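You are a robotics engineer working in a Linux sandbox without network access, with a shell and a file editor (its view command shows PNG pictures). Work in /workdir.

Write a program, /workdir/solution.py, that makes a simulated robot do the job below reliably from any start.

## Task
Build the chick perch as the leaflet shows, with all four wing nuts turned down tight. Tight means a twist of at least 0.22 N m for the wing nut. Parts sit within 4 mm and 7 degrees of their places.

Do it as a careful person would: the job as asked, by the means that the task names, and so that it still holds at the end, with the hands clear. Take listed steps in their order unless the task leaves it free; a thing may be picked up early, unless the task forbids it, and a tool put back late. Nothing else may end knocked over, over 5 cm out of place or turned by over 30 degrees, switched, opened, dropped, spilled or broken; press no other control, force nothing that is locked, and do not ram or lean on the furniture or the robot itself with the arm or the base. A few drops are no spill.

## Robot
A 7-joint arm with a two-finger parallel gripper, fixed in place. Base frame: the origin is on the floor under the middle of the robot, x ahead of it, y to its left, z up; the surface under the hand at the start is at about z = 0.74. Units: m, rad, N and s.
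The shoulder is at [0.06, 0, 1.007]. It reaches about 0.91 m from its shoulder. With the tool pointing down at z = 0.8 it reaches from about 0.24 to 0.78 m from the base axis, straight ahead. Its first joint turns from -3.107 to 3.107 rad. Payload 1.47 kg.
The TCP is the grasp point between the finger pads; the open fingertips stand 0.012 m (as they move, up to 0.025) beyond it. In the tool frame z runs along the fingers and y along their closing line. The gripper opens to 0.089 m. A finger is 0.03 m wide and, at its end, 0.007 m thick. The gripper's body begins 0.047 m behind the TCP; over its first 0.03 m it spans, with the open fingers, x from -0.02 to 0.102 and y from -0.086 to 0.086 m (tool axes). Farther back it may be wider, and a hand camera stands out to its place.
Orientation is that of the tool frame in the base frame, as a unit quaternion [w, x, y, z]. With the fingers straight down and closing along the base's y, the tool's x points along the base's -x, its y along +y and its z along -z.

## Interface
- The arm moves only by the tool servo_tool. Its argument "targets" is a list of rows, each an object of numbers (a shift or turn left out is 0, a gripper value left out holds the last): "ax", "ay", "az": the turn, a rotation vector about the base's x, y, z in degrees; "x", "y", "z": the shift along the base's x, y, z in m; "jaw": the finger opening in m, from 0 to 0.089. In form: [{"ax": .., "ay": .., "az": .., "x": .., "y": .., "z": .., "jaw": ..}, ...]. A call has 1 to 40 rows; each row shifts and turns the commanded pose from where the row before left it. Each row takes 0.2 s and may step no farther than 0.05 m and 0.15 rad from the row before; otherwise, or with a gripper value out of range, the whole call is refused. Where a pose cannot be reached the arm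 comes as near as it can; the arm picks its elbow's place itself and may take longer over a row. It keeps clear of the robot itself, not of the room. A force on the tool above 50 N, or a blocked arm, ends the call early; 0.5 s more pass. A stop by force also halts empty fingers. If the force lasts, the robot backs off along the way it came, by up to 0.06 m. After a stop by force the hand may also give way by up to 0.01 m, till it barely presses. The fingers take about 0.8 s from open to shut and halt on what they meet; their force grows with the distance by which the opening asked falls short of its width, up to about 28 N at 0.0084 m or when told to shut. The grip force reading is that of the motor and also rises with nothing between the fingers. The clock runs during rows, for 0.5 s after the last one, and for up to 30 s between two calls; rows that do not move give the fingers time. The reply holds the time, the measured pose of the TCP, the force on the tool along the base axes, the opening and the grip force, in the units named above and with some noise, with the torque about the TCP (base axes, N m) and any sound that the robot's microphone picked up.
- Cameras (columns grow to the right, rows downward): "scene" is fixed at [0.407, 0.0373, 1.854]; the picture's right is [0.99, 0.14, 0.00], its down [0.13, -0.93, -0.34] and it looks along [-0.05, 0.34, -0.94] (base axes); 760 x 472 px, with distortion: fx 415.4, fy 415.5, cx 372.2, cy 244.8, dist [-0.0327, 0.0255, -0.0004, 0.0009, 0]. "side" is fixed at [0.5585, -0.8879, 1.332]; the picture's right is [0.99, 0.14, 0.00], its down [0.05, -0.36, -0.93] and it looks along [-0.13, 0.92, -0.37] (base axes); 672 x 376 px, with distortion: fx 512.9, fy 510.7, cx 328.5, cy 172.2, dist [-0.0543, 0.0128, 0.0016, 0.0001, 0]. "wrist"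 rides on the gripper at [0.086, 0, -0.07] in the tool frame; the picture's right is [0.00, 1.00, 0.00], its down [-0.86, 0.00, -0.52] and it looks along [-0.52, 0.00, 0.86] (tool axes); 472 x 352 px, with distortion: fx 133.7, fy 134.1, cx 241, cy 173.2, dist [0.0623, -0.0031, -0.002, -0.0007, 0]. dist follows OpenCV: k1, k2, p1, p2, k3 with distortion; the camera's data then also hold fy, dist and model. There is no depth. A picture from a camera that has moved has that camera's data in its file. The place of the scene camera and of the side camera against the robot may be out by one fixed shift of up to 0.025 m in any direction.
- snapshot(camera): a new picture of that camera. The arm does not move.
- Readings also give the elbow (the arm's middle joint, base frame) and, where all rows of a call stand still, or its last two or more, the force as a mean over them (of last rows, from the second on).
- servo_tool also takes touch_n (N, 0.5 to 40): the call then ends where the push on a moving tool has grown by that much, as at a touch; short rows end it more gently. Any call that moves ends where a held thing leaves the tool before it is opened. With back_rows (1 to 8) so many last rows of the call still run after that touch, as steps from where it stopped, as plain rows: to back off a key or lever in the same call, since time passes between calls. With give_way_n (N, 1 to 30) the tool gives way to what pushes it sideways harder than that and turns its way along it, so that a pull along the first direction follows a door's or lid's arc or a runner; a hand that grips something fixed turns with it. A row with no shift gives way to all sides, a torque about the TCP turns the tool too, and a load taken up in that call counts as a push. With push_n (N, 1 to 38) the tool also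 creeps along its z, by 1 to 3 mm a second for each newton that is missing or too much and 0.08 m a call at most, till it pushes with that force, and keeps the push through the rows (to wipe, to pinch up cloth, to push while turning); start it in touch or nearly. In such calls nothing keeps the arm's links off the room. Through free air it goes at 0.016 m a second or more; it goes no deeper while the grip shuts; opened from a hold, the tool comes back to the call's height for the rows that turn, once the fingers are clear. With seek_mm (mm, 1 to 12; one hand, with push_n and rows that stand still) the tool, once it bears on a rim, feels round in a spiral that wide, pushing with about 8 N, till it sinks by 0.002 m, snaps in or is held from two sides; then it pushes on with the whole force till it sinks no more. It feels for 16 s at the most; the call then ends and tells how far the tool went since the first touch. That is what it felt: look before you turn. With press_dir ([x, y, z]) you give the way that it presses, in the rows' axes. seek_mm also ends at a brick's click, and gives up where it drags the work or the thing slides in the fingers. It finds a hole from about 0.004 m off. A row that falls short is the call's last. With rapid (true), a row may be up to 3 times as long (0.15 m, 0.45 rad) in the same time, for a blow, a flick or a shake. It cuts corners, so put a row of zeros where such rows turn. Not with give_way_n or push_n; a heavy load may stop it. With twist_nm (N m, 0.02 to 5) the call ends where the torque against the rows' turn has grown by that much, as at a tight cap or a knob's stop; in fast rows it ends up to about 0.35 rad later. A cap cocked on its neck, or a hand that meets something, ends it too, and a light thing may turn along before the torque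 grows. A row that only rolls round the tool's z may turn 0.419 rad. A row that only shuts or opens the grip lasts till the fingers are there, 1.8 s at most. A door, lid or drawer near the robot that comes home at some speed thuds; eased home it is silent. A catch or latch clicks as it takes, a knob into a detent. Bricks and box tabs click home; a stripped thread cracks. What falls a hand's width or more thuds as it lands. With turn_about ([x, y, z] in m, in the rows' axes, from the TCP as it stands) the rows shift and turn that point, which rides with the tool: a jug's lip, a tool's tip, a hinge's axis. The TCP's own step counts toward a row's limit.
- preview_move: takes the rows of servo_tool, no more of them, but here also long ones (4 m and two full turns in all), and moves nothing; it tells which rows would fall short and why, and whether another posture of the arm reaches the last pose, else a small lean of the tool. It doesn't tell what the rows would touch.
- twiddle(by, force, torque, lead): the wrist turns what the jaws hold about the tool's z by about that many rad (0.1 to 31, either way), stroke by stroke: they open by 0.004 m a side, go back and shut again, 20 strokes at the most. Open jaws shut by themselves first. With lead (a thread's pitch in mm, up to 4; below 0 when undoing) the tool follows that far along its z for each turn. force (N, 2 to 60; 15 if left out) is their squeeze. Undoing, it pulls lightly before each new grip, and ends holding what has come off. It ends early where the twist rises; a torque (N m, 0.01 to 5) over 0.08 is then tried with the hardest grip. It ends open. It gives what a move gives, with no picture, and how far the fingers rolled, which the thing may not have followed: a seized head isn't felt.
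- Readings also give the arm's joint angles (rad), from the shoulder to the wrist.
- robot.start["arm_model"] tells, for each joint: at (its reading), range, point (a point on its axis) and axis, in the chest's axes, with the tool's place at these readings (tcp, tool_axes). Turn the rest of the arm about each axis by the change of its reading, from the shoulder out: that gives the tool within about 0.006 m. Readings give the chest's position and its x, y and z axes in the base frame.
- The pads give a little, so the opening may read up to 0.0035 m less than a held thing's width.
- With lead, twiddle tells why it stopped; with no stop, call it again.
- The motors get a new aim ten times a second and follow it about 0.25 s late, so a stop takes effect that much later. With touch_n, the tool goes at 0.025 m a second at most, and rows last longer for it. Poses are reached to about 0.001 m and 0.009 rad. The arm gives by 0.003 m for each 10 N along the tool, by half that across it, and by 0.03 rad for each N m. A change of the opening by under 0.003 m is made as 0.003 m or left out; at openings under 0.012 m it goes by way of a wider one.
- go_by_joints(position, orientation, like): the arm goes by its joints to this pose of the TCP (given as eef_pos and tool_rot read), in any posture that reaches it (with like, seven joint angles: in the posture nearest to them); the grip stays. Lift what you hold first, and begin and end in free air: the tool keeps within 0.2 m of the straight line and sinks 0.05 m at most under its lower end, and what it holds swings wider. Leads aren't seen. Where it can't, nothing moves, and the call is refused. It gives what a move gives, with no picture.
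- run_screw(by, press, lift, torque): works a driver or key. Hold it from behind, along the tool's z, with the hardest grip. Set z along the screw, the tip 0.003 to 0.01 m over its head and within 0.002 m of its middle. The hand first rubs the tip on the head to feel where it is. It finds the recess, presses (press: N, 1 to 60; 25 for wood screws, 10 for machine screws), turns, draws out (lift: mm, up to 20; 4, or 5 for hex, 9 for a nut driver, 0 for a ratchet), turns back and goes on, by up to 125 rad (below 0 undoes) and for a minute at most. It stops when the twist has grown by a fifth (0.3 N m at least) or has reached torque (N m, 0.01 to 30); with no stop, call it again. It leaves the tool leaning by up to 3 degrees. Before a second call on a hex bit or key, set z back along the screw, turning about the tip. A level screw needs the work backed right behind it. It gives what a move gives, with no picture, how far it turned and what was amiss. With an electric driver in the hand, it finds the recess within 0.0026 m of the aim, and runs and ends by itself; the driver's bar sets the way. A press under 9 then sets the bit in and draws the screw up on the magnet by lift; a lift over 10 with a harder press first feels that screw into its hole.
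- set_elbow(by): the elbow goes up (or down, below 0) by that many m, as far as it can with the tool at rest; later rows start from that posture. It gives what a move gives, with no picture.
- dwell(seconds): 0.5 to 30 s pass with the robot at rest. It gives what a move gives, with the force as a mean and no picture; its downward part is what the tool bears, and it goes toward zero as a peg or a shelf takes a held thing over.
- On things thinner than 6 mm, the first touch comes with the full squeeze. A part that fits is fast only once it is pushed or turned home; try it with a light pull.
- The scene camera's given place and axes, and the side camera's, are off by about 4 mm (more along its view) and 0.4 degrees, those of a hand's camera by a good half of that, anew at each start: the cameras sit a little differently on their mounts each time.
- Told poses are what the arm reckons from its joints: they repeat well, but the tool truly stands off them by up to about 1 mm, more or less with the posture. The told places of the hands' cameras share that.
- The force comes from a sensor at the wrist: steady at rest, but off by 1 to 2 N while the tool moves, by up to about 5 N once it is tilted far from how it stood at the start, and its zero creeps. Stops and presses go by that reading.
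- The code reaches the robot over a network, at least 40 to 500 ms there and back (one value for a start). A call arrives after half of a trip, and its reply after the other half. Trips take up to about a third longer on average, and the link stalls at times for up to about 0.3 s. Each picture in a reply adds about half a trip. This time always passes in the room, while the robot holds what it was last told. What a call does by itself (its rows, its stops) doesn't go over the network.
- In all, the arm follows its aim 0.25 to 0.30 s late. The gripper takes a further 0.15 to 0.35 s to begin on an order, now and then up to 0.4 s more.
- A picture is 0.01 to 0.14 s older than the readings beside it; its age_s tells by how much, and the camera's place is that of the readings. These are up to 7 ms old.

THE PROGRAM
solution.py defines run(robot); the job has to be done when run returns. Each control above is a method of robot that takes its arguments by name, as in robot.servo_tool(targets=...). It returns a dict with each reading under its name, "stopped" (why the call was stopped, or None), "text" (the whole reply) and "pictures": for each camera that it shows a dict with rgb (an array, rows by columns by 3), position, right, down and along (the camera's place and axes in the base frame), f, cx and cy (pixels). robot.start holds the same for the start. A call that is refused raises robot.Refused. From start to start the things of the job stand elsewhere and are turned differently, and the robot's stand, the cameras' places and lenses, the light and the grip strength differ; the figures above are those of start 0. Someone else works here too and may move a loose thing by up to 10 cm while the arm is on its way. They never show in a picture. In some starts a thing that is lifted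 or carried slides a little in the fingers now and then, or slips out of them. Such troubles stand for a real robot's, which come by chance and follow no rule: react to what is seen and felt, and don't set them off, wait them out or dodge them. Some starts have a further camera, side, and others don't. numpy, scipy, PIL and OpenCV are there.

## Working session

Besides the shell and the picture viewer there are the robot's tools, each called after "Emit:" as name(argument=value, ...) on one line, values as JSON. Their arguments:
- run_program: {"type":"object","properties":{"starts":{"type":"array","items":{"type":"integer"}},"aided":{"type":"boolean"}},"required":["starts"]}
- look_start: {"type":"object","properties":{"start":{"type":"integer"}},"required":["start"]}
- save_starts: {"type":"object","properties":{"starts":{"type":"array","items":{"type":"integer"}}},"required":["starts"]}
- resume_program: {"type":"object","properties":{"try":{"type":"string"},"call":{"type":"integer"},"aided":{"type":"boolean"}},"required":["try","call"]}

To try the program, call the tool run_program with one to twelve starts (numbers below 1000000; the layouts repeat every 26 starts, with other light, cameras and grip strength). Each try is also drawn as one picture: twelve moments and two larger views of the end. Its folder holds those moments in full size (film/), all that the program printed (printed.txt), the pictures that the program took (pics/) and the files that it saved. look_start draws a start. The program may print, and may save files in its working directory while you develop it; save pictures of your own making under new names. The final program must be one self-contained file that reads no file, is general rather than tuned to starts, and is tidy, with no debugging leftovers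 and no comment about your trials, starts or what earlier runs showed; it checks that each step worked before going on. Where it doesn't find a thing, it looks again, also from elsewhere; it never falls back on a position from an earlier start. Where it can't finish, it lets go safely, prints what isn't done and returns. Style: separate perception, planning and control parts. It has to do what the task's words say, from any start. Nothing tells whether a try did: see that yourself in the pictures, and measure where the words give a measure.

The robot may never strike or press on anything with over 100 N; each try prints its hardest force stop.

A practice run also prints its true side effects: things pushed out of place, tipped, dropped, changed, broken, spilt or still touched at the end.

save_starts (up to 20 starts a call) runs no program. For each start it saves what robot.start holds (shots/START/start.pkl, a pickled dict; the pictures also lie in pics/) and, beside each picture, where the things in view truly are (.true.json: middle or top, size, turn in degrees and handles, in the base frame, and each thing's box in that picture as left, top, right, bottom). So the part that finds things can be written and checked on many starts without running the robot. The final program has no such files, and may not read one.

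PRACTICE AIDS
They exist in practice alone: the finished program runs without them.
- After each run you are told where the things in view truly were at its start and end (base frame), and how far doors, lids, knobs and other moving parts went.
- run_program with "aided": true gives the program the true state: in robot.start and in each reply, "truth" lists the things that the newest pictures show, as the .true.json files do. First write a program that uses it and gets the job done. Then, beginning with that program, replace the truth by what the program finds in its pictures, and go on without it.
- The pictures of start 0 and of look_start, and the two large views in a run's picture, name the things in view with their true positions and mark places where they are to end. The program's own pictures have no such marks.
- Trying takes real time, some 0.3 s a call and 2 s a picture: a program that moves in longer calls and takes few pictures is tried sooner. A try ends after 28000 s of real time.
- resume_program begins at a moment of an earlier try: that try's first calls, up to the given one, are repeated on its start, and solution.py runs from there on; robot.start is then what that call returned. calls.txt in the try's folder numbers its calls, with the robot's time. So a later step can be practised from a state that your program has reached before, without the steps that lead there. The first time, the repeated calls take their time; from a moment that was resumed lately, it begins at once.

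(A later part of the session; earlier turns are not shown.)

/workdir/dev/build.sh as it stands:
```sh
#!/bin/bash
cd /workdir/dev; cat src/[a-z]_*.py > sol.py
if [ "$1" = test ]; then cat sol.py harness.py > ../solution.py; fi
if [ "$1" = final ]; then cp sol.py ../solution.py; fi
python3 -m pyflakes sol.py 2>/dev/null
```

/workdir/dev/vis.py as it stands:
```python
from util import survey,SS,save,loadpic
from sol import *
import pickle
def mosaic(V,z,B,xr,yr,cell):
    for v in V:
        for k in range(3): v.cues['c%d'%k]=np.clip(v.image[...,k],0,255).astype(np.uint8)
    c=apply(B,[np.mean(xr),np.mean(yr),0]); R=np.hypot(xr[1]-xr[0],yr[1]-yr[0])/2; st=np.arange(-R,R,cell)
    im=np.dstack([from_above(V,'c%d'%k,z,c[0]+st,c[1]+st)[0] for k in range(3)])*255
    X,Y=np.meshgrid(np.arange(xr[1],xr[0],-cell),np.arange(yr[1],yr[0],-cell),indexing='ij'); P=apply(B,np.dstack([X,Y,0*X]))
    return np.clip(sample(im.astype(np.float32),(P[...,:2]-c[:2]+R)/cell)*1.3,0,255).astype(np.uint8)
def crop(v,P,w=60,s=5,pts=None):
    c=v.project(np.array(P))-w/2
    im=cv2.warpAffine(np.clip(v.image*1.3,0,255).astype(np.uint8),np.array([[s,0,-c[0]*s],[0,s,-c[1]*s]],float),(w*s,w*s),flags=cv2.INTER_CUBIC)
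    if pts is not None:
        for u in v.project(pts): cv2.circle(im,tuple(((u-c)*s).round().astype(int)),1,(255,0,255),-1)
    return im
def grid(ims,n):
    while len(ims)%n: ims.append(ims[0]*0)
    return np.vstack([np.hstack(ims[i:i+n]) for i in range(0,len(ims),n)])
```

```bash
cd /workdir/dev; cat hs.py harness.py ed.py sm.py lg.sh; cat drop_h.py
```

```text
PLAIN = (BASE, HOLDER, PALE_RAIL, STAINED_RAIL)         # things with large faces of one colour
UNSURE = 0.35                                           # how odd a spot counts that cannot be judged
# The cue that a shape shows above some height, and the share of it that stands out; a nut mirrors what it stands on.
MARKS = {PEG: ("stain", PEG_HEAD, 1), NUT: ("shine", 0, 0.6), CUP: ("red", STUB, 1), STAINED_RAIL: ("stain", 0, 1),
         MIRROR: ("yellow", 0.086, 1), SPACER: ("pale", 0, 1), PALE_RAIL: ("pale", 0, 1)}


class Clues:
    """What a view shows that the known things do not account for."""

    def __init__(self, view, things, within_table):
        self.view = view
        depth, faces = self.foresee(things, within_table)
        odd = 1 - view.cues["cloth"] / 255
        for face in np.unique(faces[faces > 1]):
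            colours = view.colour[faces == face]
            change = norm((colours - np.median(colours, 0)) * [1, 0.7, 0.45], axis=1)
            odd[faces == face] = np.maximum(ramp(change, 0.08, 0.25), UNSURE)
        known = (ndimage.minimum_filter(faces, 3) == ndimage.maximum_filter(faces, 3)) & (faces > 0)
        across, down = (cv2.Sobel(np.log(view.image + 25), cv2.CV_32F, *order, scale=1 / 8) for order in ((1, 0), (0, 1)))
        slopes = np.dstack([(across ** 2 - down ** 2).sum(2), 2 * (across * down).sum(2)])      # at twice their angle
        size = norm(slopes, axis=2, keepdims=True) + 1e-9
        slopes = cv2.GaussianBlur(slopes / size * ramp(np.sqrt(size), 0.02, 0.16), (0, 0), 0.7)
        self.layers = np.dstack([depth, np.where(known, odd, UNSURE), slopes]).astype(np.float32)

    def foresee(self, things, within_table):
        """For each pixel how far off the known things are, and the number of the plain face it shows (cloth: 1)."""
        eye, rays = place_of(self.view.camera), self.view.rays()
        depth = (TABLE - eye[2]) / np.minimum(rays[:, 2], -0.01)
        faces = np.where(within_table(eye + depth[:, None] * rays) > 0, 1, 0)
        for index, thing in enumerate(things):
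            into, size = inv(thing.pose), np.hypot(thing.shape.radius, thing.shape.height / 2)
            near = np.flatnonzero(norm(np.cross(rays, thing.middle - eye), axis=1) < size)
            for solid in thing.shape.solids:
                entry, axis = cast(solid, apply(into, eye), rays[near] @ into[:3, :3].T)
                first = entry < depth[near]
                depth[near[first]] = entry[first]
                faces[near[first]] = (2 + 3 * index + axis[first]) * (thing.shape in PLAIN)
        return (layer.reshape(self.view.free.shape) * self.view.free for layer in (depth, faces))

    def at(self, points):
        """For rows of points: their pixels, whether they are in sight, how odd they look and the slopes there."""
        pixels = self.view.project(points)
        layers = sample(self.layers, pixels)
        seen = norm(points - place_of(self.view.camera), axis=-1) < np.minimum(layers[..., 0] + 0.004, 0.38)
        return pixels, seen, layers[..., 1], layers[..., 2:]


def evenly(rows, count):
    return rows[np.linspace(0, len(rows) - 1, count).astype(int)]


@lru_cache(maxsize=None)
def aspects(shape, count=400):
    """Directions all round a shape, and for each the points and tangents of the edges that show from there."""
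    heights, angles = np.linspace(-1, 1, count + 2)[1:-1], np.pi * (3 - 5 ** 0.5) * np.arange(count)
    directions = np.c_[np.sqrt(1 - heights ** 2)[:, None] * np.c_[np.cos(angles), np.sin(angles)], heights]
    table = []
    for eye in shape.middle + directions * (0.14 + shape.radius):
        edges = shape.outline(eye)
        edges = edges[~hidden(edges[:, :3] + 0.001 * edges[:, 6:], eye, [(shape, np.eye(4))])]
        table.append(evenly(edges, 56)[:, :6] - np.r_[shape.middle, 0, 0, 0])
    return directions, np.array(table, np.float32)


def likeness(shape, turns, middles, clues, edges=True):
    """How well the clues bear out each of many poses, given as rotation matrices and the places of the middle."""
    cue, lowest, cover = MARKS[shape]
    back = turns.transpose(0, 2, 1)
    core, marks = (evenly(points - shape.middle, count) @ back + middles[:, None]
                   for points, count in ((shape.core, 29), (shape.skin[shape.skin[:, 2] > lowest], 13)))
    directions, table = aspects(shape)
    sums, counts = np.zeros((2, 3, len(turns)))
    for clue in clues:
        pixels, seen, _, _ = clue.at(marks)
        tests = [clue.at(core)[1:3], (seen, sample(clue.view.cues[cue], pixels) / 255)]
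        if edges:
            towards = ((place_of(clue.view.camera) - middles)[:, None] @ turns)[:, 0]
            outline = table[np.argmax(towards @ directions.T, 1)]
            points = outline[..., :3] @ back + middles[:, None]
            pixels, seen, _, slopes = clue.at(points)
            x, y = np.moveaxis(clue.view.project(points + 0.001 * outline[..., 3:] @ back) - pixels, -1, 0)
            tests.append((seen, (slopes[..., 0] * (y * y - x * x) - slopes[..., 1] * 2 * x * y) / (x * x + y * y + 1e-9)))
        for index, (seen, values) in enumerate(tests):
            sums[index] += (seen * values).mean(1)
            counts[index] += seen.mean(1)
    odd, colour, edge = sums / (counts + 0.5)
    return ramp(odd, 0, cover) ** 2 * ramp(colour, -0.04, 0.2) * (edge + 0.1)


def guesses(shape, clues, relief, middle, span, count, random):
    """Random poses where the clues look odd: turns, middles, and whether each may lie askew."""
    steps = np.arange(-span, span, 0.003)
    spots = np.dstack([*np.meshgrid(middle[0] + steps, middle[1] + steps), np.zeros([len(steps)] * 2)])
    spots[..., 2] = relief.lack(spots) + 0.006
    pixels, seen, odd, _ = map(np.array, zip(*(clue.at(spots) for clue in clues)))
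    colour = np.array([sample(clue.view.cues[MARKS[shape][0]], at) for clue, at in zip(clues, pixels)]) / 255
    odd, colour = (cv2.GaussianBlur((seen * layer).sum(0) / (seen.sum(0) + 0.5), (0, 0), blur)
                   for layer, blur in ((odd, 0.8), (colour, 4)))
    odds = (odd ** 4 * ramp(colour, 0, 0.05)).ravel() + 1e-12
    middles = spots.reshape(-1, 3)[random.choice(len(odds), count, p=odds / odds.sum())]
    askew = random.random(count) < 0.4
    leans = np.where(askew & (random.random(count) < 0.5), np.arccos(random.uniform(-1, 1, count)),
                     random.choice(shape.leans, count))
    yaws, spins = random.uniform(0, 2 * np.pi, (2, count))
    spins *= (askew | (shape.period == 0)) & (shape.radius < 0.1)
    return Rotation.from_euler("ZXZ", np.c_[yaws, leans, spins]).as_matrix(), middles, askew


def search(shape, clues, things, middle, span, count=12000):
    """The pose near middle, lying any way, that the clues bear out best: random guesses, bettered step by step."""
    random = np.random.default_rng(len(things))
    relief = Relief([thing for thing in things if thing.loose or thing.shape is not STAINED_RAIL])
    skin = shape.skin[::len(shape.skin) // 120 + 1] - shape.middle
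    levers = np.array([norm(np.delete(skin, axis, 1), axis=1).max() for axis in range(3)])

    def rated(turns, middles, askew, edges=True):
        """Lays the poses onto what is under them, and scores them."""
        middles[:, 2] += relief.lack(skin @ turns.transpose(0, 2, 1) * [0.85, 0.85, 1] + middles[:, None]).max(1)
        return likeness(shape, turns, middles, clues, edges) * np.where(askew, 0.88, 1)

    turns, middles, askew = guesses(shape, clues, relief, middle, span, count, random)
    keep = np.argsort(-rated(turns, middles, askew, edges=False))[:count // 3]
    turns, middles, askew = turns[keep], middles[keep], askew[keep]
    scores = rated(turns, middles, askew)
    for pace, alive in zip(np.geomspace(0.006, 0.0007, 80), np.geomspace(count / 12, 40, 80).astype(int)):
        keep = np.argsort(-scores)[:alive]
        turns, middles, askew, scores = turns[keep], middles[keep], askew[keep], scores[keep]
        noise = random.normal(0, pace, (alive, 7)) * random.random((alive, 7))
        own = Rotation.from_rotvec(noise[:, :3] / levers * np.c_[askew, askew, askew | (shape.period == 0)])
        new_turns = Rotation.from_rotvec(noise[:, 3:4] / levers.max() * UP).as_matrix() @ turns @ own.as_matrix()
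        new_middles = middles + np.c_[noise[:, 4:6], np.zeros(alive)] + turns[..., 0] * noise[:, 6:] * levers[1] / 0.04
        new_scores = rated(new_turns, new_middles, askew)
        better = new_scores > scores
        turns[better], middles[better], scores[better] = new_turns[better], new_middles[better], new_scores[better]
    best = np.argmax(scores)
    pose = shift(*middles[best])
    pose[:3, :3] = turns[best]
    return Sighting(pose @ shift(*-shape.middle), scores[best])


# ---- test harness (not part of the program) ----
import pickle as _pk, time as _time, traceback as _tb
np.set_printoptions(precision=1, suppress=True, linewidth=200)
_log = open('log.txt', 'w'); _vf = open('views.pkl', 'wb'); _S = dict(n=0, calls=0, truth=[], b=None, clock=0)
_NAMES = {'spacer': 'round spacer', 'peg': 'wooden peg', 'cup': 'treat cup', 'mirror': 'small mirror'}
def L(*a): print(*a, file=_log, flush=True)
def _true(shape, pose):
    c = apply(pose, [0, 0, shape.height / 2]); n = _NAMES.get(shape.name, shape.name)
    ts = [t for t in _S['truth'] if t['name'] == n]
    if not ts: return ''
    t = min(ts, key=lambda t: norm(np.array(t['centre']) - c)); e = (c - t['centre']) * 1e3
    if norm(e) > 60: return 'notruth'
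    dy = (yaw_of(pose) / DEG - t['yaw'] + 90) % 180 - 90 if shape.period else 0
    return f"err{e} yaw{dy:.1f} tilt{t['tilt']}"
class _Proxy:
    def __init__(s, r): s.r = r; s.start = r.start; s.Refused = r.Refused
    def __getattr__(s, name):
        def call(**kw):
            r = getattr(s.r, name)(**kw); _S['calls'] += 1
            if 'truth' in r and name == 'snapshot': _S['truth'] = r['truth']
            if 'eef_pos' in r:
                _S['clock'] = r['clock']
                rows = kw.get('targets', []); tot = np.array([sum(x.get(k, 0) for x in rows) for k in ('x', 'y', 'z', 'az')]) * [1e3, 1e3, 1e3, 1]
                L('      #%d' % _S['calls'], name[:5], len(rows), tot, [x['jaw'] for x in rows if 'jaw' in x] or '', {k: v for k, v in kw.items() if k != 'targets'} or '',
                  '->', np.array(r['eef_pos']) * 1e3, 'F', r.get('mean force', r['contact_force']), 'T', r['wrist_torque'], 'g', r['finger_gap'], 'q', np.round(np.array(r['joint angles'])[[0, 1, 2, 4, 6]] / DEG).astype(int),
                  str(r['stopped'] or '')[:60], ' | '.join(l[:90] for l in r['text'].split('\n') if 'sound' in l or 'heard' in l or 'short' in l))
            if name == 'snapshot':
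                p = dict(r['pictures']['wrist']); p['rgb'] = cv2.imencode('.png', p['rgb'])[1]; b = _S['b']
                _pk.dump(dict(pic=p, tool=b.arm.tool, gap=b.arm.gap, mount=b.arm.mount, truth=r.get('truth'), call=_S['calls'],
                              things=[(t.shape.name, t.pose, t.loose) for t in b.scene.things], held=b.held and (b.held.shape.name, b.grip)), _vf); _vf.flush()
                L('    view', _S['n'], '#%d' % _S['calls']); _S['n'] += 1
            return r
        return call
_fit = fit
def fit(shape, pose, views, things, spread, *a, **k):
    r = _fit(shape, pose, views, things, spread, *a, **k); piv = k.get('pivot'); piv = pose if piv is None else piv
    d = inv(piv) @ r.pose @ inv(pose) @ piv
    L('    fit', shape.name, len(views), 'score %.2f' % r.score, 'moved', place_of(d) * 1e3, turn_between(np.eye(4), d) / DEG, _true(shape, r.pose))
    return r
_sightings = Scene.sightings
def _s2(self, shape, *a, **k):
    r = _sightings(self, shape, *a, **k); L('    spot', shape.name, [round(float(x.score), 2) for x in r[:8]]); return r
Scene.sightings = _s2
def _wrap(cls, name):
    f = getattr(cls, name)
    def g(self, *a, **k):
        L('  >', name, *[getattr(x, 'name', None) or getattr(getattr(x, 'shape', None), 'name', '') for x in a], 't=%.0f' % _S['clock'])
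        try: return f(self, *a, **k)
        except Setback as e:
            if not getattr(e, 'told', 0): e.told = 1; L('!! SETBACK', e); print('#%d' % _S['calls'], name, e)
            raise
    setattr(cls, name, g)
for _n in ('take', 'let_go', 'set_down', 'look_again', 'present', 'work_in', 'confirm', 'start_nut', 'survey', 'lay_pale_rail', 'set_peg', 'set_spacer', 'hang_rail', 'screw_nut', 'plug'):
    if hasattr(Builder, _n): _wrap(Builder, _n)
_transfer = transfer
def transfer(*a, **k):
    g = _transfer(*a, **k)
    if g is not None: L('    grasp cost %.1f open %.0f lean %.0f' % (g.cost, g.opening * 1e3, np.arccos(min(1, -g.tool[2, 2])) / DEG))
    return g
_binit = Builder.__init__
def _b2(self, robot): _binit(self, robot); _S['b'] = self
Builder.__init__ = _b2
_run = run
def run(robot):
    t0 = _time.process_time()
    try: _run(_Proxy(robot))
    except Exception: L(_tb.format_exc()); print(_tb.format_exc()[-700:])
    print('cpu %.0f s, views %d, calls %d' % (_time.process_time() - t0, _S['n'], _S['calls']))
def sub(f,old,new,n=1):
    p='/workdir/dev/'+(f if f.endswith('.py') else 'src/'+{'a':'a_geometry','b':'b_models','c':'c_perception','d':'d_scene','e':'e_planning','f':'f_control','g':'g_job','h':'h_steps'}[f]+'.py'); s=open(p).read()
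    if isinstance(old,tuple):
        i=s.index(old[0]); j=s.index(old[1],i+1) if old[1] else len(s); s=s[:i]+new+s[j:]
    else:
        assert s.count(old)>=1,('missing',old); assert n==0 or s.count(old)==n,('count',s.count(old),old); s=s.replace(old,new)
    open(p,'w').write(s)
import sys,re,glob
# per-step calls and probes
for d in sorted(glob.glob(f'/workdir/runs/{sys.argv[1]}*')):
    L=open(d+'/log.txt').read().split('\n'); out=[]; cur=None; n=0
    for l in L:
        m=re.match(r'  > (survey|lay_pale_rail|set_peg|set_spacer|hang_rail|screw_nut|plug)',l)
        if m: cur=[{'survey':'S','lay_pale_rail':'pale','set_peg':'peg','set_spacer':'sp','hang_rail':'rail','screw_nut':'nut','plug':'plug'}[m.group(1)],0,0,'']; out.append(cur)
        if l.startswith('      #') and cur:
            cur[1]+=1
            if 'touch_n' in l and 'stopped in' in l: cur[2]+=1
        if l.startswith('!!') and cur: cur[3]='!'
    print(d.split('/')[-1],' '.join(f"{a}{c}/{t}{e}" for a,c,t,e in out))
#!/bin/bash
# lg.sh run step n from to
awk "/> $2/{f++} f==$3" /workdir/runs/$1*/log.txt | sed -E 's/^ +//; s/servo //; s/stopped in.*/STOP/; s/ q \[.*\]//; s/ +/ /g; s/\[ /[/g; s/\{|\}|'"'"'//g; s/touch_n: /t/; s/, / /g; s/-?0\. /0 /g; s/-?0\.\]/0]/g' | sed -n "$4,$5p" | cut -c1-150

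# ---- drop data (practice only) ----
def _drops(robot):
    b = Builder(robot); arm, scene = b.arm, b.scene
    b.survey()
    rng = np.random.default_rng(int(abs(scene.base.place[0]) * 1e6))
    B = lambda: scene.base.pose
    out = []
    order = [t for s in (SPACER, NUT, PEG, CUP, MIRROR) for t in scene.loose(s)]
    rng.shuffle(order); order += scene.loose(STAINED_RAIL) + scene.loose(PALE_RAIL)
    for thing in order:
        s = thing.shape; x = rng.choice([FRONT_X, REAR_X]); y = rng.choice([-1, 1]) * HOLE_Y
        seat = {SPACER: shift(x, y, BOLT_TOP[x]), NUT: shift(x, y, BOLT_TOP[x]), PEG: shift(NOTCH_X, y, 0.05), CUP: shift(0, 0, 0.11), MIRROR: shift(REAR_X, 0, 0.15)}.get(s, standing(x, 0, 90 * DEG, BOLT_TOP[x]))
        seats = spun(B() @ seat, twists_of(s))
        try:
            if not b.take(thing, HOLDS[s], seats): continue
            tool = shift(z=0.035) @ seating(b.grip, b.width, seats, b.obstacles()) @ inv(b.grip)
            poses = [p for leg in travel(arm.aim, tool, b.outline(), b.obstacles(), True) for p in leg]
            rows, last = [], arm.aim
            for goal in poses:
                for p in line(last, goal): rows.append(step_between(last, p)); last = p
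            k = int(rng.integers(1, min(len(rows), 38)))
            T = [dict(zip(("x", "y", "z", "ax", "ay", "az"), (r * np.repeat([1, 1 / DEG], 3)).tolist())) for r in rows[:k + 2]]
            T[k - 1]['jaw'] = min(0.089, b.width + 0.02)
            arm.note(robot.servo_tool(targets=T))
            b.held = None; at = arm.tool @ b.grip; scene.things.remove(thing)
            arm.send([0.089]); robot.dwell(seconds=2)
            n0 = _S['n']; b.look_about(apply(at, [0, 0, s.height / 2]))
            out.append((s.name, at, n0, _S['n'])); _pk.dump(out, open('drops.pkl', 'wb'))
            n = _NAMES.get(s.name, s.name)
            ts = [t for t in _S['truth'] if t['name'] == n and all(norm(apply(o.pose, [0, 0, o.shape.height / 2]) - t['centre']) > 0.006 for o in scene.things if o.shape is s)]
            t = min(ts, key=lambda t: norm(np.array(t['centre'])[:2] - place_of(at)[:2])) if ts else None
            L('DROP', s.name, 'h %.0f' % ((at[2, 3] - TABLE) * 1e3), t and ('dist %.0f z %.0f tilt %s' % (norm(np.array(t['centre'])[:2] - place_of(at)[:2]) * 1e3, (t['centre'][2] - TABLE) * 1e3, t['tilt'])))
            if t: scene.add(s, standing(*t['centre'][:2], t['yaw'] * DEG, t['centre'][2] - s.height / 2))
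        except Setback as e:
            L('skip', e); b.held = None
            if thing in scene.things: scene.things.remove(thing)
_run = _drops
```

```bash
cd /workdir/runs; ls; for r in 023_start20 024_start133 024_start134 024_start135 024_start137 024_start143; do echo == $r; head -c 900 $r*/printed.txt; echo; done; cd ../dev; cat d1.py d2.py t2.py; nproc; free -g
```

```text
003_start10
004_start7
005_start20
006_start20
007_start20
008_start20
009_start20
010_start20
011_start20
012_start20
013_start20
014_start20
015_start20
016_start20
017_start20
018_start6
019_start0
019_start101
019_start11
019_start121
019_start19
019_start28
019_start35
019_start44
019_start65
019_start76
020_start6
021_start6
022_start6
023_start1
023_start20
024_start132
024_start133
024_start134
024_start135
024_start137
024_start138
024_start143
024_start150
025_start13
025_start18
025_start2
025_start23
025_start9
== 023_start20
#79 take the hand met something on its way to the pale rail
#83 look_again the pale rail is not to be seen
#87 look_again the pale rail is not to be seen
#91 look_again the pale rail is not to be seen
#95 look_again the pale rail is not to be seen
#99 look_again the pale rail is not to be seen
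Stopped: the pale rail is not to be seen. Not done: lay the pale rail in the notches; set the right peg; set the left peg; put the first rear right spacer on its bolt; put the first rear left spacer on its bolt; put the front right spacer on its bolt; put the front left spacer on its bolt; put the second rear right spacer on its bolt; put the second rear left spacer on its bolt; put the front stained rail on its bolts; put the rear stained rail on its bolts; turn the front right wing nut down tight; turn the front left wing nut down tight; turn the rear right wing nut down tight; turn the rear left
== 024_start133
#170 present the spacer slipped out of the fingers
#266 look_again the spacer is not to be seen
#268 look_again the spacer is not to be seen
#270 look_again the spacer is not to be seen
#272 look_again the spacer is not to be seen
#274 look_again the spacer is not to be seen
#276 look_again the spacer is not to be seen
Stopped: the spacer is not to be seen. Not done: put the second rear left spacer on its bolt; put the front stained rail on its bolts; put the rear stained rail on its bolts; turn the front right wing nut down tight; turn the front left wing nut down tight; turn the rear right wing nut down tight; turn the rear left wing nut down tight; put the cup in the front rail; put the mirror in the rear rail.
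cpu 39 s, views 81, calls 277

== 024_start134
#503 start_nut the wing nut slipped out of the fingers
#508 look_again the wing nut is not to be seen
#510 look_again the wing nut is not to be seen
#512 look_again the wing nut is not to be seen
#514 look_again the wing nut is not to be seen
#516 look_again the wing nut is not to be seen
Stopped: the wing nut is not to be seen. Not done: turn the rear left wing nut down tight; put the cup in the front rail; put the mirror in the rear rail.
cpu 43 s, views 113, calls 517

== 024_start135
#84 present no pale rail is to be seen
#84 present no pale rail is to be seen
#84 present no pale rail is to be seen
#84 present no pale rail is to be seen
#84 present no pale rail is to be seen
#84 present no pale rail is to be seen
Stopped: no pale rail is to be seen. Not done: lay the pale rail in the notches; set the right peg; set the left peg; put the first rear right spacer on its bolt; put the first rear left spacer on its bolt; put the front right spacer on its bolt; put the front left spacer on its bolt; put the second rear right spacer on its bolt; put the second rear left spacer on its bolt; put the front stained rail on its bolts; put the rear stained rail on its bolts; turn the front right wing nut down tight; turn the front left wing nut down tight; turn the rear right wing nut down tight; turn the rear left wing nut down tight; put the cup in the front rail; put the mirro
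== 024_start137
#79 present no pale rail is to be seen
#79 present no pale rail is to be seen
#79 present no pale rail is to be seen
#79 present no pale rail is to be seen
#79 present no pale rail is to be seen
#79 present no pale rail is to be seen
Stopped: no pale rail is to be seen. Not done: lay the pale rail in the notches; set the right peg; set the left peg; put the first rear right spacer on its bolt; put the first rear left spacer on its bolt; put the front right spacer on its bolt; put the front left spacer on its bolt; put the second rear right spacer on its bolt; put the second rear left spacer on its bolt; put the front stained rail on its bolts; put the rear stained rail on its bolts; turn the front right wing nut down tight; turn the front left wing nut down tight; turn the rear right wing nut down tight; turn the rear left wing nut down tight; put the cup in the front rail; put the mirro
== 024_start143
#191 present the spacer slipped out of the fingers
#291 look_again the spacer is not to be seen
#293 look_again the spacer is not to be seen
#295 look_again the spacer is not to be seen
#297 look_again the spacer is not to be seen
#299 look_again the spacer is not to be seen
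#301 look_again the spacer is not to be seen
Stopped: the spacer is not to be seen. Not done: put the second rear left spacer on its bolt; put the front stained rail on its bolts; put the rear stained rail on its bolts; turn the front right wing nut down tight; turn the front left wing nut down tight; turn the rear right wing nut down tight; turn the rear left wing nut down tight; put the cup in the front rail; put the mirror in the rear rail.
cpu 40 s, views 84, calls 302

from vw import *
import sol
exec(open('hs.py').read())
NAMES = {'spacer': 'round spacer', 'peg': 'wooden peg', 'cup': 'treat cup', 'mirror': 'small mirror'}
def cases(runs=('025_start2','025_start9','025_start13','025_start18','025_start23')):
    for run in runs:
        R=recs(run); D=pickle.load(open(f'/workdir/runs/{run}/drops.pkl','rb'))
        sc=Scene(); sc.trace_table([view(r) for r in R[:6]])
        for k,(name,at,n0,n1) in enumerate(D):
            things=[Thing(SH[n],p,l) for n,p,l in R[n0]['things']]
            s=SH[name]; tr={}
            for r in R[n0:n1]:
                for t in r['truth']:
                    if t['name']==NAMES.get(name,name) and all(norm(apply(o.pose,[0,0,o.shape.height/2])-t['centre'])>0.006 for o in things if o.shape is s): tr[tuple(t['centre'])]=t
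            t=min(tr.values(),key=lambda t:norm(np.array(t['centre'])[:2]-place_of(at)[:2])) if tr else None
            yield run,k,s,at,R[n0:n1],things,sc,t
if __name__=='__main__':
    ims=[]
    for run,k,s,at,RR,things,sc,t in cases():
        if t and s.name in sys.argv[1].split(',') and t['centre'][2]>float(sys.argv[2]):
            row=[]
            for r in RR[:5:2]:
                v=view(r); su=Surprise(v,things,sc.within_table)
                a=crop(v,t['centre'],70,2); v.image=np.dstack([su.odd*196]*3); row+=[a,crop(v,t['centre'],70,2)]
            im=np.hstack(row); cv2.putText(im,'%s/%d'%(run[9:],k),(2,14),0,.5,(255,0,255)); ims.append(im)
    save('a',grid(ims[:16],2))
from d1 import *
import time
want=sys.argv[1].split(',') if len(sys.argv)>1 else None
out={}
for run,k,s,at,RR,things,sc,t in cases():
    if want and s.name not in want: continue
    if not t: continue
    t0=time.time(); V=[view(r) for r in RR]; C=[Clues(v,things,sc.within_table) for v in V]; t1=time.time()
    p,score=search(s,C,things,apply(at,s.middle),0.22)
    e=(apply(p,s.middle)-t['centre'])*1e3; dt=lean_of(p)/DEG-t['tilt']; dt=min(abs(dt),abs(abs(dt)-180)) if s in(SPACER,PALE_RAIL,STAINED_RAIL) else abs(dt)
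    out.setdefault(s.name,[]).append('%.2f'%score+('' if norm(e)<4.5 and dt<8 else '[%s/%d d%.0f z%.0f t%s>%.0f e%.0f]'%(run[9:],k,norm((apply(at,s.middle)-t['centre'])[:2])*1e3,t['centre'][2]*1e3-740,t['tilt'],lean_of(p)/DEG,norm(e))))
for k,v in out.items(): print(k,*v)
from vw import *
import lay,time
def surv(key):
    if isinstance(key,int):
        vs,B,tr=survey(key); print([t for t,_,_ in vs][:3],len(vs)) if 0 else 0
        return [View(p,T,0.089,np.eye(4)) for tag,T,p in vs],key
    R=recs(key); n=next((i for i,r in enumerate(R) if any(l for _,_,l in r['things'])),len(R)); return [view(r,np.eye(4)) for r in R[:n]],int(key.split('start')[1])
def run(key):
    V,s=surv(key); t0=time.time(); sc=Scene(); sc.trace_table(V[:6])
    for shape in (BASE,LEAFLET):
        f=sc.sightings(shape,V[:6],sc.middle,.7,sc.things)
        if f: sc.add(shape,f[0].pose)
    sc.base=sc.things[1]; sc.move_base(fit(BASE,sc.base.pose,V[:6],[],(0.01,0.01,0,0,0,0.05),(5,4,3,2)).pose)
    sc.move_base(fit(BASE,sc.base.pose,V[6:],[],(0.01,0.01,0.001,0,0,0.05),(5,4,3,2,1.5,1.5),calibrate=True).pose)
    m=inv(V[6].told)@V[6].camera
    for v in V: v.camera=v.told@m
    out=[]; o=sc.sightings
    def s2(shape,*a,**k):
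        n=KIT[shape]; r=o(shape,*a[:4],n+1)
        out.append('%s %d:%s|%s'%(shape.name[:4],len(r[:n]),'%.2f'%min([x.score for x in r[:n]] or [0]),'%.2f'%r[n].score if len(r)>n else '-')); return r[:n]
    sc.sightings=s2; sc.take_stock(V)
    miss=[t.shape.name for t in lay.things(s)[2:] if min([norm((t.place-u.place)[:2]) for u in sc.loose(t.shape)] or [1])>0.005]
    T=apply(inv(sc.base.pose)@sc.table[0],np.c_[sc.table[1]*[[1,1],[1,-1],[-1,-1],[-1,1]],[0]*4]); lf=inv(sc.base.pose)@sc.things[2].pose; out.append('leaf %s %.0f'%(place_of(lf)[:2].round(2),yaw_of(lf)/DEG) if sc.things[2].shape is LEAFLET else 'NOLEAF')
    print(key,'  '.join(out),'MISS',miss,T.min(0)[:2].round(2),T.max(0)[:2].round(2),'%.0fs'%(time.time()-t0),flush=True)
    return sc,V
if __name__=='__main__':
    for k in sys.argv[1:] or ['023_start20','023_start1','021_start6']+SS: run(int(k) if str(k).isdigit() else k)
2
               total        used        free      shared  buff/cache   available
Mem:               3           0           3           0           0           3
Swap:              0           0           0
```

```bash
cd /workdir/dev; cat vw.py; ./build.sh; time python3 t2.py 024_start135 024_start137 024_start133 024_start143 023_start20
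```

```text
from vis import *
import glob,sys
SH={s.name:s for s in (BASE,PALE_RAIL,STAINED_RAIL,SPACER,PEG,NUT,CUP,MIRROR,HOLDER,LEAFLET,ROBOT_FOOT)}
def recs(run):
    f=open(glob.glob(f'/workdir/runs/{run}*/views.pkl')[0],'rb'); out=[]
    while True:
        try: out.append(pickle.load(f))
        except EOFError: return out
def view(r,mount=None):
    p=dict(r['pic']); p['rgb']=cv2.imdecode(p['rgb'],1)
    return View(p,r['tool'],r['gap'],r['mount'] if mount is None else mount)
def edges(shape,pose,v,others=()):
    m=match_edges(shape,pose,v,list(others),2); return None if m is None else m[0]
def full(r,s=2,mark=True):
    v=view(r); im=cv2.resize(np.clip(v.image[:275]*1.25,0,255).astype(np.uint8),None,fx=s,fy=s,interpolation=cv2.INTER_CUBIC)
    if mark:
        th=[(SH[n],p) for n,p,l in r['things'] if n not in('robot','leaflet')]
        for sh,p in th:
            e=edges(sh,p,v,[t for t in th if t[1] is not p])
            if e is not None:
                for u in v.project(e): cv2.circle(im,tuple(((u+.5)*s-.5).round().astype(int)),0,(255,0,255),-1)
    return im
if __name__=='__main__':
    R=recs(sys.argv[1]); n=list(map(int,sys.argv[2:]))
    save('a',grid([full(R[i],2 if len(n)<=2 else 1.5 if len(n)<=6 else 1) for i in n],1 if len(n)==1 else 2 if len(n)<=6 else 3))
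024_start135 pale 1:0.89|-  stai 2:0.76|-  mirr 1:0.38|-  cup 1:0.41|-  spac 6:0.67|-  peg 2:0.50|0.18  wing 4:0.11|-  leaf [0.18 0.19] -0 MISS [] [-0.23 -0.62] [0.5  0.62] 20s
024_start137 pale 1:0.61|-  stai 2:0.74|-  mirr 1:0.43|-  cup 1:0.48|-  spac 6:0.54|-  peg 2:0.70|0.23  wing 4:0.20|-  leaf [0.22 0.21] 0 MISS [] [-0.21 -0.62] [0.5  0.61] 19s
024_start133 pale 1:0.84|-  stai 2:0.66|-  mirr 1:0.34|-  cup 1:0.38|-  spac 6:0.62|-  peg 2:0.63|0.21  wing 4:0.20|-  leaf [0.21 0.25] -5 MISS [] [-0.23 -0.62] [0.5  0.62] 18s
024_start143 pale 1:0.90|-  stai 2:0.75|-  mirr 1:0.47|-  cup 1:0.43|-  spac 6:0.62|-  peg 2:0.35|0.27  wing 4:0.23|-  leaf [0.28 0.22] 0 MISS [] [-0.22 -0.61] [0.49 0.61] 19s
023_start20 pale 1:0.85|-  stai 2:0.60|-  mirr 1:0.50|-  cup 1:0.33|-  spac 6:0.43|-  peg 2:0.43|0.18  wing 4:0.11|-  leaf [0.22 0.27] -0 MISS [] [-0.23 -0.63] [0.51 0.63] 17s
real	1m34.451s
user	1m33.986s
sys	0m2.470s
```

```bash
cd /workdir/dev; ./lg.sh 024_start134 screw_nut 4 1 42; grep -c . ../runs/024_start134/log.txt; ./lg.sh 024_start132 screw_nut 2 18 48
```

```text
> screw_nut t=1054
> take wing nut t=1054
> look_again wing nut t=1054
#453 1 [0 0 0 0] [0.089] -> [601.8 -26.1 947.1] F [-0.37 -0.91 0.04] T [0.12 -0.1 0.0] g 0.0888 
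#454 37 [158.9 25. -136.9 175.3] -> [760.9 -1.6 810.4] F [0.05 -0.75 0.41] T [0.08 -0.1 -0.01] g 0.0888 
view 101 #455
fit wing nut 1 score 0.79 moved [-0.1 0.2 0 ] [0 0 -1.6] notruth
spot wing nut [0.63]
> take wing nut t=1064
> look_again wing nut t=1064
#456 3 [-0.1 -0.2 0 0 ] -> [760.9 -1.5 810.5] F [-0.41 -0.58 0.65] T [0.06 -0.1 -0.01] g 0.0888 
view 102 #457
fit wing nut 1 score 0.79 moved [0 0 0] [0 0 -1.5] notruth
spot wing nut [0.64]
grasp cost 1.5 open 55 lean 0
#458 1 [0 0 0 0] [0.055] -> [760.9 -1.5 810.5] F [-0.43 -0.56 0.63] T [0.06 -0.09 0.0] g 0.0548 
#459 40 [-9.4 61.9 40 -216.4] -> [751.3 59.9 850.7] F [-0.4 -0.4 0.8] T [0.06 -0.09 0.01] g 0.0548 
#460 9 [-1. 5.1 -58.9 -18.1] -> [751.1 64.7 791.2] F [-0.09 -0.71 -0.09] T [0.09 -0.09 -0.01] g 0.0548 
view 103 #461
fit wing nut 2 score 0.68 moved [0 0 0] [0 0 0.1] notruth
fit wing nut 1 score 0.56 moved [0 -0.1 0 ] [0 0 0] notruth
#462 2 [-0.4 0.1 0 0.1] -> [751.1 64.7 791.2] F [-0.4 -0.7 0.3] T [0.1 -0.09 0.0] g 0.0548 
#463 2 [-0.4 0.1 0 0 ] -> [750.1 65.1 791.3] F [-0.4 -0.8 0.3] T [0.12 -0.08 -0.01] g 0.0548 
#464 6 [0 0 -17. 0] t4 -> [750 65. 774.8] F [-0.7 -0.7 0.3] T [0.1 -0.13 0.0] g 0.0548 
#465 1 [0 0 0 0] [0.0] -> [749.8 65.1 774.5] F [-0.45 -0.79 0.44] T [0.13 -0.08 0.0] g 0.0383 
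#466 5 [0 0 25. 0] t8 -> [750 64.5 799.1] F [-0.4 -0.9 0.2] T [0.12 -0.09 0.0] g 0.0383 
> set_down t=1088
#467 39 [-171.3 289.6 -4.7 173.4] -> [578.5 354.4 794.5] F [-0.13 -0.51 -0.25] T [0.08 -0.1 -0.01] g 0.0383 
#468 15 [0 0 -28. 0] t3 -> [578.8 355. 774.2] F [-0.5 -0.2 0.6] T [0.03 -0.13 0.0] g 0.0383 STOP
> let_go t=1101
#469 1 [0 0 0 0] [0.049300000000000004] -> [578.8 355. 774.2] F [-0.66 -0.32 0.49] T [0.05 -0.12 0.0] g 0.0495 
#470 5 [0 0 21.5 0 ] t5 -> [578.6 354.8 795.6] F [-0.6 -0.6 0.3] T [0.08 -0.12 0.0] g 0.0495 
> take wing nut t=1104
> look_again wing nut t=1104
#471 1 [0 0 0 0] [0.089] -> [578.7 354.9 795.7] F [-0.5 -0.57 0.16] T [0.09 -0.11 0.0] g 0.0888 
#472 19 [-78.2 8.8 14.6 -43.9] -> [500.7 363.5 810.6] F [-0.09 -0.19 0.22] T [0.04 -0.09 0.02] g 0.0888 
view 104 #473
fit wing nut 1 score 0.81 moved [1.1 0.3 0 ] [0 0 3.8] notruth
spot wing nut [0.57]
grasp cost 0.2 open 32 lean 0
#474 1 [0 0 0 0] [0.032] -> [500.7 363.5 810.8] F [-0.42 -0.37 0.57] T [0.07 -0.07 0.01] g 0.0317 
#475 28 [72. -12.6 -16.5 134.3] -> [572.1 350.8 793.8] F [-0.26 -0.49 0.01] T [0.06 -0.09 0.0] g 0.0317 
888
#534 2 [0 -0.2 0 -0.1] -> [515.4 267. 794.6] F [0.4 0.2 0.3] T [-0.02 0.07 0.0] g 0.0324 
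#535 9 [0 0 -25.7 0 ] t4 -> [515.4 266.9 768.1] F [0.4 0.2 0.2] T [-0.03 0.07 0.0] g 0.0324 
#536 1 [0 0 0 0] [0.0] -> [515.4 266.9 768.3] F [0.33 0.16 0.5] T [-0.05 0.08 0.0] g 0.0161 
#537 5 [0 0 25. 0] t8 -> [515.6 266.6 793.5] F [0.7 0.1 0.3] T [-0.01 0.11 0.0] g 0.0161 
> present wing nut base t=1000
#538 40 [-252.4 279.4 157.9 137.9] -> [263.6 546. 951. ] F [0.5 0.1 0.0] T [-0.02 0.09 0.0] g 0.0161 
#539 7 [-22.5 11.5 -20 8.6] -> [240.9 557.3 930.8] F [0.59 0.13 -0.34] T [-0.02 0.1 0.0] g 0.0161 
#540 set_e 0 [0 0 0 0] by: 0.1 -> [240.9 557.4 930.9] F [0.4 0.2 -0.1] T [-0.03 0.07 0.0] g 0.0161 
view 104 #541
fit wing nut 1 score 0.52 moved [0 -0.1 0.1] [0 0 0] err[1.1 0.3 0.1] yaw0.7 tilt1
fit base 1 score 0.92 moved [0.8 -0.1 0.2] [0 0 -0.4] 
#542 8 [-34.9 -35. -47.6 -0.4] -> [205.2 522.4 883.4] F [0.57 0.44 -0.28] T [-0.05 0.11 0.01] g 0.0161 
#543 set_e 0 [0 0 0 0] by: 0.1 -> [205.3 522.5 883.6] F [0.6 0.2 0.1] T [-0.03 0.09 0.01] g 0.0161 
view 105 #544
fit wing nut 1 score 0.64 moved [0 -0.1 0.3] [0 0 0] err[0.5 0.4 0.6] yaw0.7 tilt1
fit base 2 score 0.85 moved [-0.1 0 0 ] [0 0 0] 
> start_nut t=1015
#545 2 [-0.1 0.1 0 -0.2] -> [205.3 522.5 883.5] F [0.7 0.3 0.1] T [-0.05 0.11 0.0] g 0.0161 
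#546 3 [0 0 0 0] -> [205.3 522.5 883.5] F [0.61 0.32 0.04] T [-0.04 0.09 0.0] g 0.0161 
#547 7 [0 0 -12.8 0 ] t3 -> [205. 522.9 876.1] F [0.4 0.6 0.5] T [-0.04 0.1 0.01] g 0.0156 STOP
#548 11 [0 0 0 -230] push_n: 4 -> [205. 522.8 875.6] F [-3.3 -1.5 4.4] T [-0.11 0.13 -0.03] g 0.0152 
#549 3 [0 0 3. 0] t6 -> [205.1 522.8 875.6] F [-1.9 1.0 -1.1] T [-0.02 0.12 -0.03] g 0.0152 
#550 3 [0 0 0 0] -> [205.1 522.8 875.6] F [-1.92 0.99 -1.12] T [-0.01 0.13 -0.03] g 0.0152 
#551 4 [0 0 4. 0] t2.5 -> [205.1 522.8 875.6] F [-0.6 0.6 0.0] T [-0.04 0.13 -0.02] g 0.0152 STOP
#552 3 [0 0 0 0] -> [205.1 522.8 875.6] F [-1.63 0.1 0.39] T [-0.03 0.14 -0.03] g 0.0152 
#553 11 [0 0 0 230] -> [205.4 522.9 876.5] F [-2.1 -0.8 2.5] T [-0.06 0.09 0.0] g 0.0152 
#554 2 [-1.6 0 0 0 ] -> [205. 522.9 876.5] F [1.1 0.2 2.6] T [-0.04 0.07 0.0] g 0.0152 
#555 2 [-0.4 0 0 0 ] -> [204.6 522.9 876.5] F [1.2 0.3 2.5] T [-0.03 0.04 0.0] g 0.0152 
#556 3 [0 0 0 0] -> [204.6 522.9 876.5] F [1.4 0.26 2.58] T [-0.02 0.06 0.0] g 0.0152 
#557 3 [0 0 -5.4 0 ] t3 -> [204.6 522.7 876.5] F [0.9 -0.1 0.9] T [0.0 0.08 0.0] g 0.0152 STOP
#558 11 [0 0 0 -230] push_n: 4 -> [205.4 522.8 876.2] F [3.5 -0.7 3.1] T [-0.07 0.09 0.04] g 0.0145 
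```

```bash
cd /workdir/dev; ./lg.sh 024_start134 screw_nut 4 56 85; ./lg.sh 024_start132 screw_nut 2 49 75
```

```text
fit base 1 score 0.98 moved [0.2 0 0 ] [0 0 0] 
#485 7 [-49.4 6.3 -28.1 0 ] -> [600.8 225.2 928.4] F [-0.45 -0.41 -0.52] T [0.07 -0.1 0.01] g 0.0145 
view 107 #486
fit wing nut 1 score 0.46 moved [0 0.1 0.2] [0 0 0] notruth
fit base 2 score 0.97 moved [-0.3 0 -0.2] [0 0 0] 
> start_nut t=1137
#487 2 [-0.3 -0.1 0 0 ] -> [600.8 225.3 928.6] F [-0.6 -0.4 0.0] T [0.06 -0.13 0.01] g 0.0145 
#488 3 [0 0 0 0] -> [600.8 225.3 928.6] F [-0.52 -0.42 0.03] T [0.07 -0.1 0.01] g 0.0145 
#489 7 [0 0 -12.9 0 ] t3 -> [600.8 225.1 924.1] F [-0.3 -0.6 0.5] T [0.08 -0.07 0.0] g 0.0145 STOP
#490 11 [0 0 0 -230] push_n: 4 -> [600.9 224.7 924.2] F [-3.1 -2.7 5.5] T [0.05 0.07 0.04] g 0.0135 
#491 3 [0 0 3. 0] t6 -> [601. 224.8 924.3] F [-0.7 -2.9 1.2] T [0.07 -0.01 0.01] g 0.0135 
#492 3 [0 0 0 0] -> [600.9 224.8 924.3] F [-0.7 -3.07 1.08] T [0.03 0.01 0.02] g 0.0135 
#493 4 [0 0 4. 0] t2.5 -> [600.9 224.8 924.3] F [0.0 -2.0 -0.1] T [0.05 -0.01 0.02] g 0.0135 STOP
#494 3 [0 0 0 0] -> [600.9 224.8 924.3] F [-0.55 -2.66 0.31] T [0.04 0.02 0.03] g 0.0135 
#495 11 [0 0 0 230] -> [599.2 225.8 927.3] F [-6.1 -3.4 5.5] T [-0.03 -0.02 -0.02] g 0.004 
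#496 2 [-0.5 0 0 0 ] -> [599. 225.9 927.3] F [-4.3 -3.0 5.0] T [0.0 0.06 -0.01] g 0.004 
#497 2 [0 -0.1 0 -0.3] -> [599. 225.9 927.3] F [-4.5 -3.2 5.1] T [0.04 0.03 0.0] g 0.004 
#498 2 [0 -0.1 0 -0.3] -> [599. 225.8 927.3] F [-3.4 -1.6 4.5] T [0.04 0.0 0.01] g 0.004 
#499 3 [0 0 0 0] -> [599.1 225.8 927.3] F [-3.4 -1.68 4.45] T [0.03 0.0 0.01] g 0.004 
#500 6 [0 0 -11.2 0 ] t3 -> [599.1 225.9 927.3] F [-2.9 -1.8 0.8] T [0.04 -0.07 0.0] g 0.004 STOP
#501 11 [0 0 0 -230] push_n: 4 -> [600.9 224.4 926.3] F [-0.9 -1.4 3.2] T [0.03 -0.07 0.04] g 0.004 
#502 3 [0 0 3. 0] t6 -> [600.8 224.4 926.3] F [2.1 -1.1 0.5] T [0.0 -0.17 -0.03] g 0.004 
#503 3 [0 0 0 0] -> [600.8 224.4 926.3] F [2.0 -1.27 0.5] T [0.02 -0.16 -0.03] g 0.004 
!! SETBACK the wing nut slipped out of the fingers
#559 3 [0 0 3. 0] t6 -> [205.5 522.8 876.2] F [4.1 2.3 -1.8] T [0.0 -0.07 -0.02] g 0.0145 
#560 3 [0 0 0 0] -> [205.5 522.8 876.2] F [4.15 2.29 -1.73] T [-0.03 -0.04 -0.01] g 0.0145 
#561 1 [0 0 0 0] [0.048] -> [205.5 522.7 876.2] F [0.77 0.22 0.23] T [-0.01 0.07 0.01] g 0.0476 
#562 2 [0.8 -0.1 -6.2 0 ] -> [204.2 523. 870.6] F [0.4 0.0 0.0] T [-0.01 0.06 0.0] g 0.0476 
#563 2 [0.9 0 0 0 ] -> [205.1 522.7 870.4] F [0.3 0.2 -0.1] T [-0.03 0.05 0.0] g 0.0476 
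#564 21 [0 0 0 -33.] [0.048 0.021] twist_nm: 0.15 -> [205.5 522.4 870.2] F [0.0 -0.9 0.3] T [-0.02 0.09 0.04] g 0.0207 
#565 23 [0 0 0 0] [0.048 0.021] twist_nm: 0.15 -> [205.3 522.5 870.1] F [0.1 -0.2 0.1] T [-0.02 0.13 0.04] g 0.0212 
#566 23 [0 0 0 0] [0.048 0.021] twist_nm: 0.15 -> [205.3 522.5 870.2] F [0.3 0.1 -0.1] T [-0.05 0.09 0.03] g 0.0216 
#567 23 [0 0 0 0] [0.048 0.021] twist_nm: 0.15 -> [205.4 522.5 869.9] F [0.2 -0.4 -0.3] T [0.0 0.12 0.04] g 0.0216 
#568 23 [0 0 0 0] [0.048 0.021] twist_nm: 0.15 -> [204.9 522.6 870.1] F [0.7 -0.2 -0.6] T [-0.01 0.14 0.04] g 0.0212 
#569 23 [0 0 0 0] [0.048 0.021] twist_nm: 0.15 -> [205.6 522.4 870 ] F [0.5 -0.3 -0.1] T [-0.04 0.14 0.03] g 0.0212 
#570 23 [0 0 0 0] [0.048 0.021] twist_nm: 0.15 -> [204.7 522.5 870.1] F [1.1 0.4 -0.1] T [-0.01 0.17 0.01] g 0.0156 STOP
#571 5 [0 0 0 33.] [0.048 0.0] -> [204.7 522.6 870 ] F [0.74 -0.02 -0.06] T [0.0 0.11 0.02] g 0.0156 
#572 30 [0 0 0 -60] twist_nm: 0.4 -> [205.8 522.7 872.3] F [0.7 0.5 0.5] T [-0.01 0.06 -0.08] g 0.0145 STOP
#573 1 [0 0 0 0] [0.048] -> [205.8 522.7 872.3] F [0.67 0.06 0.24] T [0.01 0.1 0.01] g 0.0476 
#574 6 [0 0 30 0] t5 -> [205.3 522.4 902.8] F [0.8 -0.2 -0.1] T [0.02 0.12 0.0] g 0.0476 
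```

```bash
cd /workdir/runs; for r in 024_start133 024_start143 024_start132 024_start138 024_start150 023_start1 021_start6; do echo == $r; grep -B2 SETBACK $r/log.txt | head -4 | cut -c1-260; done; cat 0*/log.txt | grep -o "\] [a-z].*$" | grep -v "^] g \|^] yaw\|^] notruth\|^] err" | sed -E 's/[0-9.]+/N/g' | sort | uniq -c | sort -rn | head -20; cat 02[1-5]*/log.txt | grep -oE "q \[[^]]*\] .+" | sed -E 's/q \[[^]]*\] //; s/-?[0-9.]+/N/g' | sort | uniq -c | sort -rn | head -20
```

```text
== 024_start133
      #169 servo 5 [ 0.  0. 25.  0.]  {'touch_n': 8} -> [425.3 121.2 810.8] F [0.3, -0.5, -1.3] T [0.07, 0.04, -0.01] g 0.0349 q [ 35   0 -17   0   3]  
      #170 servo 30 [-208.1  450.6  163.6   59.9]   -> [424.6 260.8 975.5] F [0.5, -0.5, -0.4] T [0.07, 0.06, 0.0] g 0.0 q [45 -4 -9 -1  3] stopped in row 15: the held thing left the tool; the command heard: thud
!! SETBACK the spacer slipped out of the fingers
--
== 024_start143
      #190 servo 5 [ 0.  0. 25.  0.]  {'touch_n': 8} -> [ 423.8 -369.1  809.9] F [0.4, 0.1, 0.3] T [-0.02, 0.06, 0.01] g 0.0339 q [-25  23 -21  12  -8]  
      #191 servo 24 [127.7 305.7 163.3  29.9]   -> [ 423.8 -368.4  972. ] F [0.4, 0.1, 0.4] T [-0.01, 0.06, 0.01] g 0.0 q [-23  10 -24   4  -3] stopped in row 7: the held thing left the tool; the commande heard: thud
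!! SETBACK the spacer slipped out of the fingers
--
== 024_start132
    view 82 #260
    fit stained rail 2 score 0.55 moved [ 0.2  0.  -0.1] [ 0. -0.  0.] notruth
!! SETBACK the stained rail is no longer where it was
--
== 024_start138
      #327 servo 1 [0. 0. 0. 0.] [0.0]  -> [721.6  38.6 768. ] F [-0.53, -0.54, 0.32] T [0.11, -0.08, 0.02] g 0.016 q [ 6 52 -4  4  6]  
      #328 servo 5 [ 0.  0. 25.  0.]  {'touch_n': 8} -> [721.2  38.6 793. ] F [-0.5, -0.6, 0.2] T [0.13, -0.06, 0.02] g 0.0 q [ 6 49 -4  4  6] stopped in row 5: the held thing left the tool; the commande 
!! SETBACK the wing nut slipped out of the fingers
== 024_start150
      #117 servo 3 [ 0.   0.  -7.3  0. ]  {'touch_n': 4} -> [ 283.1 -151.4  809.5] F [0.1, -0.1, 0.0] T [0.02, 0.01, 0.0] g 0.0353 q [-48 -23  16  11 -12] stopped in row 3: the force on the tool changed by as much a 
      #118 servo 3 [ 0.   0.  26.3  0. ]   -> [ 282.3 -151.   836.5] F [0.3, -0.2, -0.2] T [0.03, 0.04, 0.0] g 0.0353 q [-47 -29  15  11 -12]  
!! SETBACK the hand met something on its way to the peg
== 023_start1
    view 108 #396
    fit wing nut 2 score 0.70 moved [ 0.5  0.  -0.1] [0. 0. 0.] err[-0.9  0.7  0.2] yaw0.4 tilt0
!! SETBACK the wing nut is no longer where it was
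--
== 021_start6
      #964 servo 3 [0. 0. 0. 0.]   -> [552.4 124.8 919.9] F [0.58, -0.75, -0.03] T [0.21, 0.05, -0.02] g 0.0341 q [ 20  10  -6   0 -76]  
      #965 servo 1 [0. 0. 3. 0.]   -> [552.  124.7 922.7] F [0.3, -0.9, -0.5] T [0.16, 0.04, -0.02] g 0.0341 q [ 20  10  -6   0 -76]  
!! SETBACK the rail does not go over the bolts
--
     58 ] gap N N 
     28 ] gap N []
     22 ] gap N N stopped in row N: TOUCH
      8 ] gap N N fingers rolled: N | strokes: N
      8 ] gap N  [([N, N, N], N, N)]
      8 ] gap N  [([N, N, N], -N, N)]
      5 ] stopped in row N: the force on the tool changed by as much as was asked; the commanded pose now lies on the row's line, as far along as the tool got N
      4 ] stopped in row N: the force on the tool changed by as much as was asked; the commanded pose now lies on the row's line, as far along as the tool got
      4 ] stop [([N, N, N], N)] [[N, N]]
      4 ] gap N stopped in row [([N, N, N], N, N)]
      1 ] or '')[:N], ' | 'Njoin(l[:N] for l in r['text']Nsplit('\n') if 'sound' in l or 'heard' in l or 'short' in l))
      1 ] gap N N out of reach, approached as far as the arm can: row N (row N: joint N at its end (N is at the shoulder); short by N m and N rad)
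      1 ] gap N N fingers rolled: N | strokes: N | stopped: it turns too hard, or the strokes slip, at about N N m
      1 ] gap N  [([N, -N, N], N, N)]
      1 ] for x in rows if 'jaw' in x] or '', {k: v for k, v in kwNitems() if k != 'targets'} or '',
   6676  
    340 stopped in row N: the force on the tool changed by as much a 
     61 stopped in row N: the force on the tool changed by as much  
     42 stopped in row N: the torque grew by the amount asked; the  
     21  heard: thud
      6 stopped in row N: the held thing left the tool; the commande 
      1 stopped in row N: the held thing left the tool; the commande heard: thud
      1 stopped in row N: the held thing left the tool; the command heard: thud
      1 stopped in row N: the force on the tool passed its limit at 
      1  heard: thud, thud
```

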